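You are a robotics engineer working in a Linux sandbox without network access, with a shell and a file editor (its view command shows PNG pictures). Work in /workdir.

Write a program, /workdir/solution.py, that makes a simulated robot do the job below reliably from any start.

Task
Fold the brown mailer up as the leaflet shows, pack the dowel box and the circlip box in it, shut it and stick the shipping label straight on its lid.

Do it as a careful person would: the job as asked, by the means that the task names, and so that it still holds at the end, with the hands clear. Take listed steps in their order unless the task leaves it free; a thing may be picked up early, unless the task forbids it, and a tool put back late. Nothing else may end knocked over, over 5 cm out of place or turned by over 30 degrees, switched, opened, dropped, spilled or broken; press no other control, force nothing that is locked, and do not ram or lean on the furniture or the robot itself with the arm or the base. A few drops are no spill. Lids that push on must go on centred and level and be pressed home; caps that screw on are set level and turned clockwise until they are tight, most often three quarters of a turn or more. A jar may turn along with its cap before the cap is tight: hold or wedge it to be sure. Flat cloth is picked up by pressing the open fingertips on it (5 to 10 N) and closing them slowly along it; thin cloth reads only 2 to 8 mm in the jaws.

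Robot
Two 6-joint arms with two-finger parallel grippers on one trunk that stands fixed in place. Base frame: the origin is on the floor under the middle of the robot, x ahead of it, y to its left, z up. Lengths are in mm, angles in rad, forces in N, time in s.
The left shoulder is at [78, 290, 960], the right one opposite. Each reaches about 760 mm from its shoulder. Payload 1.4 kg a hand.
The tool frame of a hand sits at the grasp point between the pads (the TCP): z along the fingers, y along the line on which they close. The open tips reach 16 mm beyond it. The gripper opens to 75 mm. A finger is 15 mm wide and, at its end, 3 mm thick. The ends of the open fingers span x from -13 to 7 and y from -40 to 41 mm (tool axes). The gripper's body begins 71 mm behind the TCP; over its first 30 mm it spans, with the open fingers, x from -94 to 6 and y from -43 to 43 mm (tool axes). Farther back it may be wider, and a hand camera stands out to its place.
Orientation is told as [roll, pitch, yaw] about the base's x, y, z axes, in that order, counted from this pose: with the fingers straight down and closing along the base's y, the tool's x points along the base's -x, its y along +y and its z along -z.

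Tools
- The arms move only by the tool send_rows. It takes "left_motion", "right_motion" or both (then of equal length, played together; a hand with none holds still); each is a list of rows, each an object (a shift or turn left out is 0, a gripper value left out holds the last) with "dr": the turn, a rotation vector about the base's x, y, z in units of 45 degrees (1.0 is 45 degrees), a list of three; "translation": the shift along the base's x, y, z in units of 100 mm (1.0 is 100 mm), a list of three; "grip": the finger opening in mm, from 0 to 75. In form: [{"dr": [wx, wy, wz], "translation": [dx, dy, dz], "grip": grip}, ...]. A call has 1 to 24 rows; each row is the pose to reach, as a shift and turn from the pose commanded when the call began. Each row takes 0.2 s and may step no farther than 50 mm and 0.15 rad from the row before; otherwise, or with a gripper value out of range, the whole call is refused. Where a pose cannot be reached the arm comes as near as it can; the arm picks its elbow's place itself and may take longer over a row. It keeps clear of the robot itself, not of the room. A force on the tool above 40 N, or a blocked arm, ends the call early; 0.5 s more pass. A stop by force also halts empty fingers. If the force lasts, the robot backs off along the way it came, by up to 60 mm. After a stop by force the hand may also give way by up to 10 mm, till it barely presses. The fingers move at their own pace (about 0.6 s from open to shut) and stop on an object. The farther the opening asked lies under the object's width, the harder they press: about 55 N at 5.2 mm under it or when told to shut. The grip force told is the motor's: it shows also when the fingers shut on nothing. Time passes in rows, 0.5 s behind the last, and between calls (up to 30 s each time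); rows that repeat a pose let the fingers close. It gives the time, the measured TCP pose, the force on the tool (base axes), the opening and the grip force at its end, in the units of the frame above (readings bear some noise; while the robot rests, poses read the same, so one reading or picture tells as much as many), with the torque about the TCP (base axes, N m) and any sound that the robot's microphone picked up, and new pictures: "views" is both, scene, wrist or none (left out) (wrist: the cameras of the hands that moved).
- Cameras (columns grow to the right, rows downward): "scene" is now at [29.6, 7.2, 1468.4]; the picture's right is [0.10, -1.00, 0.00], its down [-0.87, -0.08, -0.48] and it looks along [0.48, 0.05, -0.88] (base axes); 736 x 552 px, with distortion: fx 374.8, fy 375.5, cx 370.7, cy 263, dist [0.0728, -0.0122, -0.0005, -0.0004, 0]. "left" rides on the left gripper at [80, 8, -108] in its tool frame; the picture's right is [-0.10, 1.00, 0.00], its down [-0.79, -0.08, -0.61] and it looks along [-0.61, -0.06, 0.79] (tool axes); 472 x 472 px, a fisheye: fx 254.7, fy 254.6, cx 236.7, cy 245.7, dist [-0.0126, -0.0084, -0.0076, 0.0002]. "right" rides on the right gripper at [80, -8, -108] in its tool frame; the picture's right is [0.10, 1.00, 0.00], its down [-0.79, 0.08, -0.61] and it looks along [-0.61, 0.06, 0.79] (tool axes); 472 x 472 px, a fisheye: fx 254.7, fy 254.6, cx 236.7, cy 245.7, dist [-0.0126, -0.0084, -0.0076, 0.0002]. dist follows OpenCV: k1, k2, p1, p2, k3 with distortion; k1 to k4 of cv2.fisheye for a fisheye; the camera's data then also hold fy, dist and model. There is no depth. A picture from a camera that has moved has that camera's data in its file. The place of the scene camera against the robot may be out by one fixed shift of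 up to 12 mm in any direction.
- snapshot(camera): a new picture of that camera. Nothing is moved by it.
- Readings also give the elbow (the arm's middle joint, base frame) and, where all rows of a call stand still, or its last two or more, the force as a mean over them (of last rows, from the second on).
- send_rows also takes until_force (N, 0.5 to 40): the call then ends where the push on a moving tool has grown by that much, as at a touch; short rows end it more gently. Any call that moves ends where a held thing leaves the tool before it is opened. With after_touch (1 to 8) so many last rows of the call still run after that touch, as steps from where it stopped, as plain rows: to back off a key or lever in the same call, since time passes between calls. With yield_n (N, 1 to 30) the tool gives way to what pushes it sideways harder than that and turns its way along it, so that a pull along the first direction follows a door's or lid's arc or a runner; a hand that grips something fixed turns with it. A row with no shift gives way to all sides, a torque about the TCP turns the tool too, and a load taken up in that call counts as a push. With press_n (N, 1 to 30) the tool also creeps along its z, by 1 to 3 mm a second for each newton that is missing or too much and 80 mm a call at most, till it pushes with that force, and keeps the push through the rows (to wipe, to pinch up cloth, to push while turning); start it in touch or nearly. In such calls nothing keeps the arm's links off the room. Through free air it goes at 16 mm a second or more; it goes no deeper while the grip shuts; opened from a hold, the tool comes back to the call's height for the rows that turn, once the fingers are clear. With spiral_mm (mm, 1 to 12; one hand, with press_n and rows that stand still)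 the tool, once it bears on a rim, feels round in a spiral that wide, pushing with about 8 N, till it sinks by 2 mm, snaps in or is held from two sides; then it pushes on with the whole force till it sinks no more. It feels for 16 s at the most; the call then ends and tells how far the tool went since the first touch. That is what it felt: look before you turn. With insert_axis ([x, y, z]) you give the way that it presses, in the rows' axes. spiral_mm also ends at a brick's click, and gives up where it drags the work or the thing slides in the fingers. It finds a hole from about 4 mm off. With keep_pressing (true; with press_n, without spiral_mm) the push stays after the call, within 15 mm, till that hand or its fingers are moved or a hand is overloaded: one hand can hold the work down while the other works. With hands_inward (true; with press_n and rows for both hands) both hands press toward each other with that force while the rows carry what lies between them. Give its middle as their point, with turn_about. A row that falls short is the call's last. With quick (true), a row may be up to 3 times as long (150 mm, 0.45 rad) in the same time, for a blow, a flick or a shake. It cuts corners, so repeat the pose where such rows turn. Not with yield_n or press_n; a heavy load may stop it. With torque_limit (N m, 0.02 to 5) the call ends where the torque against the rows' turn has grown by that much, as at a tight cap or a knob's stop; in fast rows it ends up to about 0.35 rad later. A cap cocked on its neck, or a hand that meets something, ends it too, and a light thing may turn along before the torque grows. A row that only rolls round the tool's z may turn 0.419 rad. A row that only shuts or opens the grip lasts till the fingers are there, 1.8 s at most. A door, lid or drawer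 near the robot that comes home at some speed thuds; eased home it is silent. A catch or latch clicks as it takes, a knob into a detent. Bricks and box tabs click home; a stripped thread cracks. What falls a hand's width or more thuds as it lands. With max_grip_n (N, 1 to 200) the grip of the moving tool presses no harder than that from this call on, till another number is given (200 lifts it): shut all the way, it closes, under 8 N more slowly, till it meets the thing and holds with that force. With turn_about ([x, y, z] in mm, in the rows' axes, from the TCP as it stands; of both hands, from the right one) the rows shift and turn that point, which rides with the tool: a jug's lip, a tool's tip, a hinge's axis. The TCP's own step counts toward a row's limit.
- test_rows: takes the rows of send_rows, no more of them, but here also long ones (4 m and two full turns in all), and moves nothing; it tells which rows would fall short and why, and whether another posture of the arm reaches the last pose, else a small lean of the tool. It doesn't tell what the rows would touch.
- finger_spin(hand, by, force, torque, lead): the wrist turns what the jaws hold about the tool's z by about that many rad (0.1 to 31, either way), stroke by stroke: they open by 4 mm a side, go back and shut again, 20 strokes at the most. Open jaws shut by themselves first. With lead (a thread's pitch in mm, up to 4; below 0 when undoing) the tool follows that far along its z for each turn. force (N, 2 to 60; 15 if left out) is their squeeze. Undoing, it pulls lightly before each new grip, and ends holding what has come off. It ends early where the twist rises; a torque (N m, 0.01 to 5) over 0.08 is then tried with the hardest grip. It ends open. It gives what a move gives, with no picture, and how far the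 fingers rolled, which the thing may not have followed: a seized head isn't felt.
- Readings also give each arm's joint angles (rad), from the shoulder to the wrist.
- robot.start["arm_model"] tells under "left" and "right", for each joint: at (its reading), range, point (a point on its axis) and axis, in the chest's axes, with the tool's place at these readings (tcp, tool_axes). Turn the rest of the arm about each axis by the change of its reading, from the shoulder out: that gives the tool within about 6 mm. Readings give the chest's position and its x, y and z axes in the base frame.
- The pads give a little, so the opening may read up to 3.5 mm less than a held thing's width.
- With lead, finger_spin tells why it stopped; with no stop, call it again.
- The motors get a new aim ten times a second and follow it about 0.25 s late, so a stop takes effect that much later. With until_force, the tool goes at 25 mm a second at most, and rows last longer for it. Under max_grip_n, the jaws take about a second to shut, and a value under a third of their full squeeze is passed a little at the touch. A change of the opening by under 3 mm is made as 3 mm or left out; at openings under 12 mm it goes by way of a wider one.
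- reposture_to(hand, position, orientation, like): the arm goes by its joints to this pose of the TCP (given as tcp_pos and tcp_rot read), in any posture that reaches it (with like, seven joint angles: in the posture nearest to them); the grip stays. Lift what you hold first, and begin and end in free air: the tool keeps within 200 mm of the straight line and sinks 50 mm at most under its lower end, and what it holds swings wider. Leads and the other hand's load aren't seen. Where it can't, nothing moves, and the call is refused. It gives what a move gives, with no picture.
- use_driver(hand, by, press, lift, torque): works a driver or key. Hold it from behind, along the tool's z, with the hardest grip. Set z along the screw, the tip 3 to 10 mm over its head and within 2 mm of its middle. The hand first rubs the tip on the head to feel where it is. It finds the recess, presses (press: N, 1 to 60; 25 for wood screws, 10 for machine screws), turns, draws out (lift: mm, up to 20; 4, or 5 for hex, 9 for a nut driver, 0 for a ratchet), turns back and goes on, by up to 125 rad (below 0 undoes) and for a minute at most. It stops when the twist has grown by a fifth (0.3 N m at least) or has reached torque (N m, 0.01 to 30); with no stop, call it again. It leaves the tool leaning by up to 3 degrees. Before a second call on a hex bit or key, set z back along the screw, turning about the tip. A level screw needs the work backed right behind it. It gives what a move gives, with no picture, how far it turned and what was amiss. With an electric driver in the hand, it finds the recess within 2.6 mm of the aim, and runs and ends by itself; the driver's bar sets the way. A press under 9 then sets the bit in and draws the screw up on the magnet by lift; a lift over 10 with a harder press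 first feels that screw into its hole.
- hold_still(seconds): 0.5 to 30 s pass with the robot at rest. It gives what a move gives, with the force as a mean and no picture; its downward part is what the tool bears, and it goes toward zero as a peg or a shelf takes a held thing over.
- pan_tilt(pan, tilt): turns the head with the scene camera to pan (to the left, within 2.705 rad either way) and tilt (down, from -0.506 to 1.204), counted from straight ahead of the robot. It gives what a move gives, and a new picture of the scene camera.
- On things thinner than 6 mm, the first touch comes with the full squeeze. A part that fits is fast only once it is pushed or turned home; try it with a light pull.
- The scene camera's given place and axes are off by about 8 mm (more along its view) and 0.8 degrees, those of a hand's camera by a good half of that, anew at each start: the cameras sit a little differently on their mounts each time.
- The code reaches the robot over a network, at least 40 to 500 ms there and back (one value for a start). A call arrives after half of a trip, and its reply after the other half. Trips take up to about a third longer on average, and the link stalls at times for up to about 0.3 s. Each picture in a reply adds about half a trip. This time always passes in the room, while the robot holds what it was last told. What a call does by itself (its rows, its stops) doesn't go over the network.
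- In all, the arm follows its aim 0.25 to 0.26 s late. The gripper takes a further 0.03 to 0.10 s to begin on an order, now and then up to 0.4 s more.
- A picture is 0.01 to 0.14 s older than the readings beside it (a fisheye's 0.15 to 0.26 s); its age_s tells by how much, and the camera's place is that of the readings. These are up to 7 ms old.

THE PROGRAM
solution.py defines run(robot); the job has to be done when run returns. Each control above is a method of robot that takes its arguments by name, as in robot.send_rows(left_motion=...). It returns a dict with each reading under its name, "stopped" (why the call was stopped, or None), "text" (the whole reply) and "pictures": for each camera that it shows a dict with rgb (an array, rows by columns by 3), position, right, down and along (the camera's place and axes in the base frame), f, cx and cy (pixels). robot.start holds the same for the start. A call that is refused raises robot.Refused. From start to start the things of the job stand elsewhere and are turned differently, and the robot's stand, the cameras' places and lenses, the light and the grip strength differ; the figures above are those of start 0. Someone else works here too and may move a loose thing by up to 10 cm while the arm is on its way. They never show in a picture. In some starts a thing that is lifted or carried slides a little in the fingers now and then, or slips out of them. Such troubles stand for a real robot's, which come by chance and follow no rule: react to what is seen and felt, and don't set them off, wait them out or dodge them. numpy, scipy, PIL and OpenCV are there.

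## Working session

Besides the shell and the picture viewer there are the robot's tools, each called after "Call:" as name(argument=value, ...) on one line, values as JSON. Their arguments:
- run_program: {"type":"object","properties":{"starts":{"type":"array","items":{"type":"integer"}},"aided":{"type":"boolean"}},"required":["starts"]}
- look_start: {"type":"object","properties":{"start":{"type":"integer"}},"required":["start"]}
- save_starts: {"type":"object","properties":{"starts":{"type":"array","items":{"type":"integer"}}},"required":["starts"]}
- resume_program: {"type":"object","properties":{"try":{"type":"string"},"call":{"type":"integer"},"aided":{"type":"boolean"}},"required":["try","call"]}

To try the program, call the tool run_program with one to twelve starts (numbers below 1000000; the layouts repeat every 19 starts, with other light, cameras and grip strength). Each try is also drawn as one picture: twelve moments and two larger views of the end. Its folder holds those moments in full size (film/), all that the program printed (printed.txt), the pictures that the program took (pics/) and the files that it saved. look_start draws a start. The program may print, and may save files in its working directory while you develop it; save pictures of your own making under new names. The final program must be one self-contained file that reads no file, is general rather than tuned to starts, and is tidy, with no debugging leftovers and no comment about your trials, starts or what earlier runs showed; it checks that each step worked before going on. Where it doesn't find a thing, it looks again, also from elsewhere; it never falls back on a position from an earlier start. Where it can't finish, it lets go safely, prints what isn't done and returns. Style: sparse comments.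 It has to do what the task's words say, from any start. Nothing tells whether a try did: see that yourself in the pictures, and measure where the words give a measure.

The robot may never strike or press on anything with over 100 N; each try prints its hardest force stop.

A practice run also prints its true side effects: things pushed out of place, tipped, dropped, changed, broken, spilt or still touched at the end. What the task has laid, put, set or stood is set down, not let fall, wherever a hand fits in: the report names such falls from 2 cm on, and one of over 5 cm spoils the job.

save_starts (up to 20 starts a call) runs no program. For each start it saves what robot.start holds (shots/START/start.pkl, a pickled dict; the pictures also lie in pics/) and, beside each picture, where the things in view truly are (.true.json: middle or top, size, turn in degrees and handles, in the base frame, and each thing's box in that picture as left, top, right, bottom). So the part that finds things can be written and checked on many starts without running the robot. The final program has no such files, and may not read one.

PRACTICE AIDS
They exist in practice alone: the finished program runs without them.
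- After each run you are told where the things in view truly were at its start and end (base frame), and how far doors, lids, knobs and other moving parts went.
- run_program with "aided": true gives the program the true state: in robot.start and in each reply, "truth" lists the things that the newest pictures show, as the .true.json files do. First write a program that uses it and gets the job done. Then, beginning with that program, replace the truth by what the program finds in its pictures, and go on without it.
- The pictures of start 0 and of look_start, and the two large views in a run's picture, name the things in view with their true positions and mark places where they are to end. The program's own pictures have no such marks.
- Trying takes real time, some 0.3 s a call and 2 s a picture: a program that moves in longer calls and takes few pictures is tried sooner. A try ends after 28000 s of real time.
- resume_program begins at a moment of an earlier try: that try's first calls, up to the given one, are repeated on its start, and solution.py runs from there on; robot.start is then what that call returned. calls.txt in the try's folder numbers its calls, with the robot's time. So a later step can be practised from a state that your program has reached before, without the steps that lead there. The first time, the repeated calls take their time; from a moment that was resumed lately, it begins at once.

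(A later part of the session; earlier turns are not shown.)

View /workdir/v/a.png

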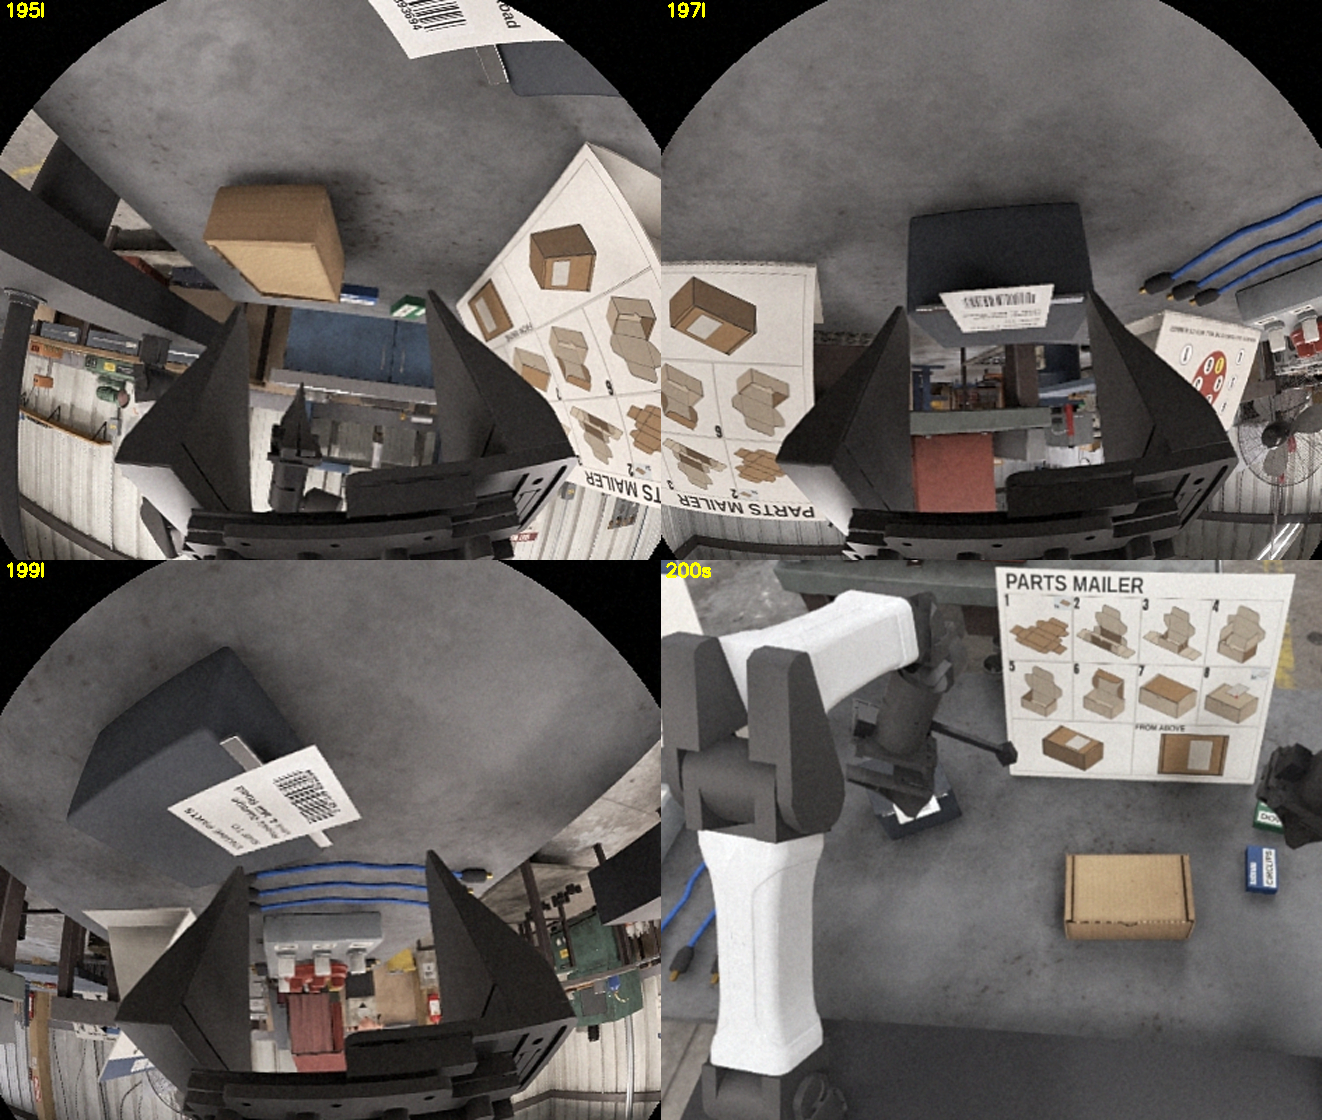

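```bash
cd /workdir && ls && ls dev && wc -l dev/*.py && cat solution.py && ls runs | tail -15
```

```text
dev
mont.py
pics
runs
shots
show.py
solution.py
start0
v
__pycache__
arm.py
body.py
cal0.pkl
drv0.py
dry.py
eard.py
exp.py
flat.py
geo.py
kin.py
lay.py
mail.py
pl.py
seen.py
steps.py
  104 dev/arm.py
   20 dev/body.py
   65 dev/drv0.py
   48 dev/dry.py
   25 dev/eard.py
   12 dev/exp.py
   31 dev/flat.py
   38 dev/geo.py
   41 dev/kin.py
   12 dev/lay.py
   30 dev/mail.py
    9 dev/pl.py
   15 dev/seen.py
  281 dev/steps.py
  731 total
import sys; sys.path.insert(0,'/workdir/dev')
from steps import *
@wrap
def run(d):
    d.truth(None); d.go(right=[d.W('right',(200,0,170),(70,-20,0),CA)])
    d.F=T_(rz(np.radians(-60)),[511,326,815])
    d.go(left=[d.cmd['left']@T_(None,[0,0,-60])])
    d.travel('left',d.W('left',(0,-45,45),(0,-20,0),CA),z=930,grip=75); d.snap('left')
    d.go(left=[d.W('left',(0,-80,15),(0,-40,0),CA)]); d.snap('left')
    d.go(left=[d.W('left',(0,-70,70),(0,-20,0),CA),d.W('left',(10,-30,30),(85,-35,0),CA)]); d.snap('left'); d.snap('scene')
    print([t for t in d.r['truth'] if 'label' in t['name'] or 'feed' in t['name']])
067_start0
068_start0
069_start0
070_start0
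071_start0
072_start0
073_start0
074_start0
075_start0
076_start0
077_start0
078_start0
079_start0
080_start0
081_start0
```

```bash
cd /workdir && cat dev/arm.py && cat dev/geo.py && cat dev/kin.py
```

```text
from kin import *
import pickle,glob,os,re
np.set_printoptions(precision=1,suppress=True,linewidth=220)
KP=np.array([80,80,80,12,10,10.])
TIP=np.array([0,0,16.]); CA=np.array([7,0,16.])
OTHER={'left':'right','right':'left'}
def vec(*a): return np.array(a,float)
def sind(a): return np.sin(np.radians(a))
def cosd(a): return np.cos(np.radians(a))
class Arms:
    def __init__(s,robot):
        s.robot=robot; s.r=robot.start; s.cmd={h:readT(s.r,h) for h in SIDE}; s.log=[]; s.n=0; s.A={}; s.H={}; s.show=None
        s.cal=pickle.load(open('/workdir/dev/cal0.pkl','rb')); s.F=np.eye(4)
        if s.r['time_s']>0: s.restore()
    def key(s,r): return np.r_[r['left_joint angles'],r['right_joint angles'],r['time_s']*.002]
    def restore(s):
        best=(9,)
        for f in sorted(glob.glob('/workdir/runs/*/cmd.pkl'))[::-1][:40]:
            for k,c,n,F,*H in pickle.load(open(f,'rb')):
                e=abs(k-s.key(s.r)).max()
                if e<best[0]-1e-4: best=(e,c,n,F,f,H)
        e,s.cmd,s.n,s.F,f,H=best; s.H=dict(H[0]) if H else {}; print('restored',e,s.n,f)
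    def note(s,r):
        s.n+=1; s.r={**s.r,**r}; s.r['pictures']=r.get('pictures',{})
        s.log.append(dict(r=s.r,cmd=dict(s.cmd),n=s.n,F=s.F,H=dict(s.H)))
        for t in r.get('truth',[]):
            if 'now' in t: s.A[''.join(w[0] for w in t['name'].split()[2:]) if t['name'].count(' ')>2 else 'lid']=t['now']
        odd=[l for l in r['text'].split('\n') if not l.startswith(('time_s','left_','right_','chest','head','stops so far','left joints','right joints'))]
        if odd and odd!=[''] and 'tcp' in r['text']: print(s.n,'!!',' | '.join(odd)[:260])
    def save(s):
        pickle.dump([(s.key(l['r']),l['cmd'],l['n'],l['F'],l['H']) for l in s.log],open('cmd.pkl','wb'))
        pickle.dump([l for l in s.log if l['r']['pictures']],open('log.pkl','wb'))
    def snap(s,c): s.note(s.robot.snapshot(camera=c)); return s.r['pictures'][c]
    def true(s,h,q):
        c=s.cal[h]; return T_(None,c['base'])@fk(h,q+c['off']+FLEX*grav(h,q))
    def now(s,h): return s.true(h,joints(s.r,h))
    def aim(s,h,T,F=None,at=TIP,M=0):
        c=s.cal[h]; q=ik(h,T_(None,-c['base'])@T)
        assert q is not None,('unreach',h,T[:3,3])
        dq=-c['off']-FLEX*grav(h,q)
        if F is not None:
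            J=jac(h,q); e=J.T@np.r_[F,np.cross(T[:3,:3]@at,F)+M]/1000/KP; x=J@e
            k=max(1,abs(e).max()/.225)
            if k>1.08: print('clamp',h,round(k,2))
            dq=dq+e/k
        q=q+dq
        if min((q-LO).min(),(HI-q).min())<0 or q[2]<.4: print('LIMIT',h,T[:3,3].round(),np.degrees(q).round())
        if F is not None and type(s.robot).__name__=='Fake': return s.aim(h,T)
        return fk(h,q)
    def place(s,p,ori,at=TIP): return s.F@T_(rz(np.pi/2))@pose(rz(-np.pi/2)@np.array(p,float),*ori)@T_(None,-np.array(at,float))
    def W(s,h,p,ori,at=TIP,F=None):
        return s.aim(h,s.place(p,ori,at),None if F is None else s.F[:3,:3]@np.array(F,float),np.array(at,float))
    def go(s,views='none',grip=None,step=40,hold=0,turn=.14,redo=2,**k):
        paths={h:k.pop(h) for h in SIDE if h in k}
        paths={h:(v if isinstance(v,list) else [v]) for h,v in paths.items()}
        prev=dict(s.cmd); seq={h:[] for h in paths}; gs=[]
        M=len(next(iter(paths.values()))); grips=grip if isinstance(grip,list) else [grip]*M; g0=None
        for i in range(M):
            n=1
            for h in paths:
                A,B=prev[h],paths[h][i]
                n=max(n,int(np.ceil(max(np.linalg.norm(B[:3,3]-A[:3,3])/(step[i] if isinstance(step,list) else step),np.linalg.norm(logR(B[:3,:3]@A[:3,:3].T))/turn))))
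            for h in paths:
                A,B=prev[h],paths[h][i]; w=logR(B[:3,:3]@A[:3,:3].T)
                seq[h]+=[T_(rv(w*j/n)@A[:3,:3],A[:3,3]+(B[:3,3]-A[:3,3])*j/n) for j in range(1,n+1)]; prev[h]=B
            g=grips[i]; gs+=[g if g is None or g0 is None else g0+(g-g0)*j/n for j in range(1,n+1)]; g0=g
        for h in seq: seq[h]+=[seq[h][-1]]*hold
        gs+=[gs[-1]]*hold
        for a in range(0,len(gs),24):
            arg={}
            for h in seq:
                C=s.cmd[h]
                arg[h+'_motion']=[dict(translation=((T[:3,3]-C[:3,3])/100).tolist(),dr=(logR(T[:3,:3]@C[:3,:3].T)/(np.pi/4)).tolist(),**({} if g is None or (len(seq)>1 and h in s.H) else {'grip':float(g)})) for T,g in zip(seq[h][a:a+24],gs[a:a+24])]
                s.cmd[h]=seq[h][a:a+24][-1]
            r=s.robot.send_rows(views=views if a+24>=len(gs) else 'none',**arg,**k)
            for h in SIDE:
                if 'now the measured' in r['text'] or h+' hand out of reach' in r['text']: s.cmd[h]=readT(r,h)
            s.note(r)
            if r['stopped']:
                if 'held thing left' in r['text'] and redo: return s.go(views,gs[-1],step=6,hold=hold,redo=redo-1,**{h:paths[h][-1] for h in paths},**k)
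                break
        return s.r
    def resync(s,h,T):
        if type(s.robot).__name__=='Fake': return s.go(**{h:T})
        r=s.robot.reposture_to(hand=h,position=T[:3,3].tolist(),orientation=Rot.from_matrix(T[:3,:3]@R0).as_euler('xyz').tolist()); s.cmd[h]=T; s.note(r); print(r['text'][-300:],T[:3,3],r[h+'_tcp_pos'])
    def route(s,h,T,z=900):
        A=s.cmd[h]; up=lambda X:T_(X[:3,:3],[X[0,3],X[1,3],max(X[2,3],z)])
        qa,qb=ik(h,up(A)),ik(h,up(T))
        mid=[up(fk(h,qa+(qb-qa)*t)) for t in np.linspace(0,1,max(2,int(abs(qb-qa).max()/.13)+2))]
        return mid+[T]
    def travel(s,h,T,z=900,**k): return s.go(**{h:s.route(h,T,z)},**k)
    def truth(s,cam='scene'):
        if cam: s.snap(cam)
        for t in s.r['truth']:
            if t['name']=='brown mailer':
                s.F=T_(rz(np.radians(t['yaw'])),[*t['centre'][:2],740])
                if s.log: s.log[-1]['F']=s.F
        return s.F
    def rep(s,tag,h=None,at=TIP):
        o=f'{s.n} {tag}'
        if h: o+=f" p{tf(inv(s.F)@s.now(h),at)} f{s.F[:3,:3].T@s.r[h+'_force']} g{s.r[h+'_finger_gap']}"
        for t in s.r.get('truth',[]):
            if t['name']=='brown mailer': o+=f" M{t['centre'][0]:.0f},{t['centre'][1]:.0f},{t['centre'][2]:.0f},{t['yaw']:.0f},{t['tilt']}"
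        print(o,' '.join(f'{k}={v:.0f}' for k,v in s.A.items() if abs(v)>1.5 and (not s.show or k in s.show)))
import numpy as np, cv2, json
from scipy.spatial.transform import Rotation as Rot
def loadpic(path):
    d=json.load(open(path[:-4]+'.json'))
    d={k:(np.array(v,float) if isinstance(v,list) else v) for k,v in d.items()}
    d['rgb']=cv2.imread(path)[:,:,::-1].copy()
    return d
def T_(R=None,p=None):
    T=np.eye(4)
    if R is not None: T[:3,:3]=R
    if p is not None: T[:3,3]=p
    return T
def ortho(R):
    u,_,v=np.linalg.svd(R); return u@v
def camT(pic): return T_(ortho(np.array([pic['right'],pic['down'],pic['along']],float).T),pic['position'])
def inv(T): return T_(T[:3,:3].T,-T[:3,:3].T@T[:3,3])
def tf(T,P): return np.asarray(P,float)@T[:3,:3].T+T[:3,3]
def rv(w): return Rot.from_rotvec(w).as_matrix()
def rz(a): return rv([0,0,a])
def projc(pic,Q):
    k=pic['dist']; x,y,z=Q[...,0],Q[...,1],Q[...,2]
    if pic['model']=='fisheye':
        r=np.hypot(x,y)+1e-9; t=np.arctan2(r,z); t2=t*t
        s=t*(1+t2*(k[0]+t2*(k[1]+t2*(k[2]+t2*k[3]))))/r
        s=np.where(t>1.35,1e3/r,s)
        a,b=x*s,y*s
    else:
        z=np.maximum(z,1e-3); a,b=x/z,y/z; r2=np.minimum(a*a+b*b,2.5)
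        s=1+r2*(k[0]+r2*(k[1]+r2*k[4]))
        a,b=a*s+2*k[2]*a*b+k[3]*(r2+2*a*a), b*s+k[2]*(r2+2*b*b)+2*k[3]*a*b
    return np.stack([pic['f']*a+pic['cx'],pic['fy']*b+pic['cy']],-1)
def proj(pic,P,T=None):
    return projc(pic,tf(inv(camT(pic) if T is None else T),P))
def rect(pic,F,xr,yr,s,T=None):
    xs=np.arange(xr[0],xr[1],1/s); ys=np.arange(yr[1],yr[0],-1/s)
    X,Y=np.meshgrid(xs,ys); P=np.stack([X,Y,0*X],-1)
    uv=proj(pic,tf(F,P),T).astype(np.float32)
    return cv2.remap(pic['rgb'],uv[...,0],uv[...,1],cv2.INTER_CUBIC)
from geo import *
R0=np.diag([-1.,1,-1])
SIDE={'left':1,'right':-1}
LO=np.array([-2.5,-1.535,0.035,-1.535,-1.535,-2.059]); HI=np.array([2.5,2.059,3.054,1.535,1.535,2.059])
def rx(a): c,s=np.cos(a),np.sin(a); return np.array([[1,0,0],[0,c,-s],[0,s,c]])
def ry(a): c,s=np.cos(a),np.sin(a); return np.array([[c,0,s],[0,1,0],[-s,0,c]])
def rz(a): c,s=np.cos(a),np.sin(a); return np.array([[c,-s,0],[s,c,0],[0,0,1]])
def logR(R): return Rot.from_matrix(R).as_rotvec()
def joints(r,h):
    a=r[h+'_joint angles']; s=SIDE[h]
    return np.array([-s*a[0],a[1],a[3],a[4],s*(a[5]-np.pi/2),s*a[6]])
def chain(h,q):
    Y=rz(q[0]); b=np.array([60,300.*SIDE[h],960]); sh=b+Y[:,0]*20
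    el=sh+Y@ry(q[1])@[0,0,264]
    wp=el+Y@ry(q[1]+q[2]-np.pi/2)@[245,0,60]
    A=Y@ry(q[1]+q[2]+q[3]-np.pi); w=wp-74*A[:,2]
    B=A@rx(q[4]); R=B@rz(q[5])@R0
    return np.array([b,sh,el,wp,w,w]),np.array([[0,0,1],Y[:,1],Y[:,1],Y[:,1],A[:,0],B[:,2]]),T_(R,w+R@[44,0,166.3])
def fk(h,q): return chain(h,q)[2]
def jac(h,q):
    p,a,T=chain(h,q); return np.vstack([np.cross(a,T[:3,3]-p).T,a.T])
def ik(h,T):
    R=T[:3,:3]; w=T[:3,3]-R@[44,0,166.3]-[60,300.*SIDE[h],960]
    q0=np.arctan2(w[1],w[0]); M=rz(-q0)@R@R0
    q4=np.arcsin(np.clip(-M[1,2],-1,1)); pit=np.arctan2(M[0,2],M[2,2]); q5=np.arctan2(M[1,0],M[1,1])
    x=np.hypot(w[0],w[1])-20+74*np.sin(pit); z=w[2]+74*np.cos(pit)
    L=np.hypot(245,60); d=np.hypot(x,z); c=(d*d-264**2-L*L)/(2*264*L)
    if abs(c)>1: return None
    e=np.arccos(c); q1=np.arctan2(x,z)-np.arctan2(L*np.sin(e),264+L*c); q2=e+np.arctan2(60,245)
    return np.array([q0,q1,q2,pit+np.pi-q1-q2,q4,q5])
def margin(h,T):
    q=ik(h,T)
    if q is None: return -1.
    return min((q-LO).min(),(HI-q).min(),q[2]-0.35)
def readT(r,h): return T_(Rot.from_euler('xyz',r[h+'_tcp_rot']).as_matrix()@R0,r[h+'_tcp_pos'])
def pose(p,yaw=0,pitch=0,roll=0): return T_(rz(np.radians(yaw))@ry(np.radians(pitch))@rx(np.radians(roll))@R0,p)
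def grav(h,q):
    p,a,T=chain(h,q)
    c=np.array([(p[1]+p[2])/2,(p[2]+p[3])/2,(p[3]+p[4])/2,p[4],tf(T,[-40,0,-100])]); m=np.array([1.2,.85,.4,.35,.55])
    return np.array([0]+[np.cross(((c[j-1:]-p[j])*m[j-1:,None]).sum(0),[0,0,-9.81e-3])@a[j] for j in range(1,6)])
FLEX=np.array([1.5,1.5,1.5,12,12,12])*1e-3
```

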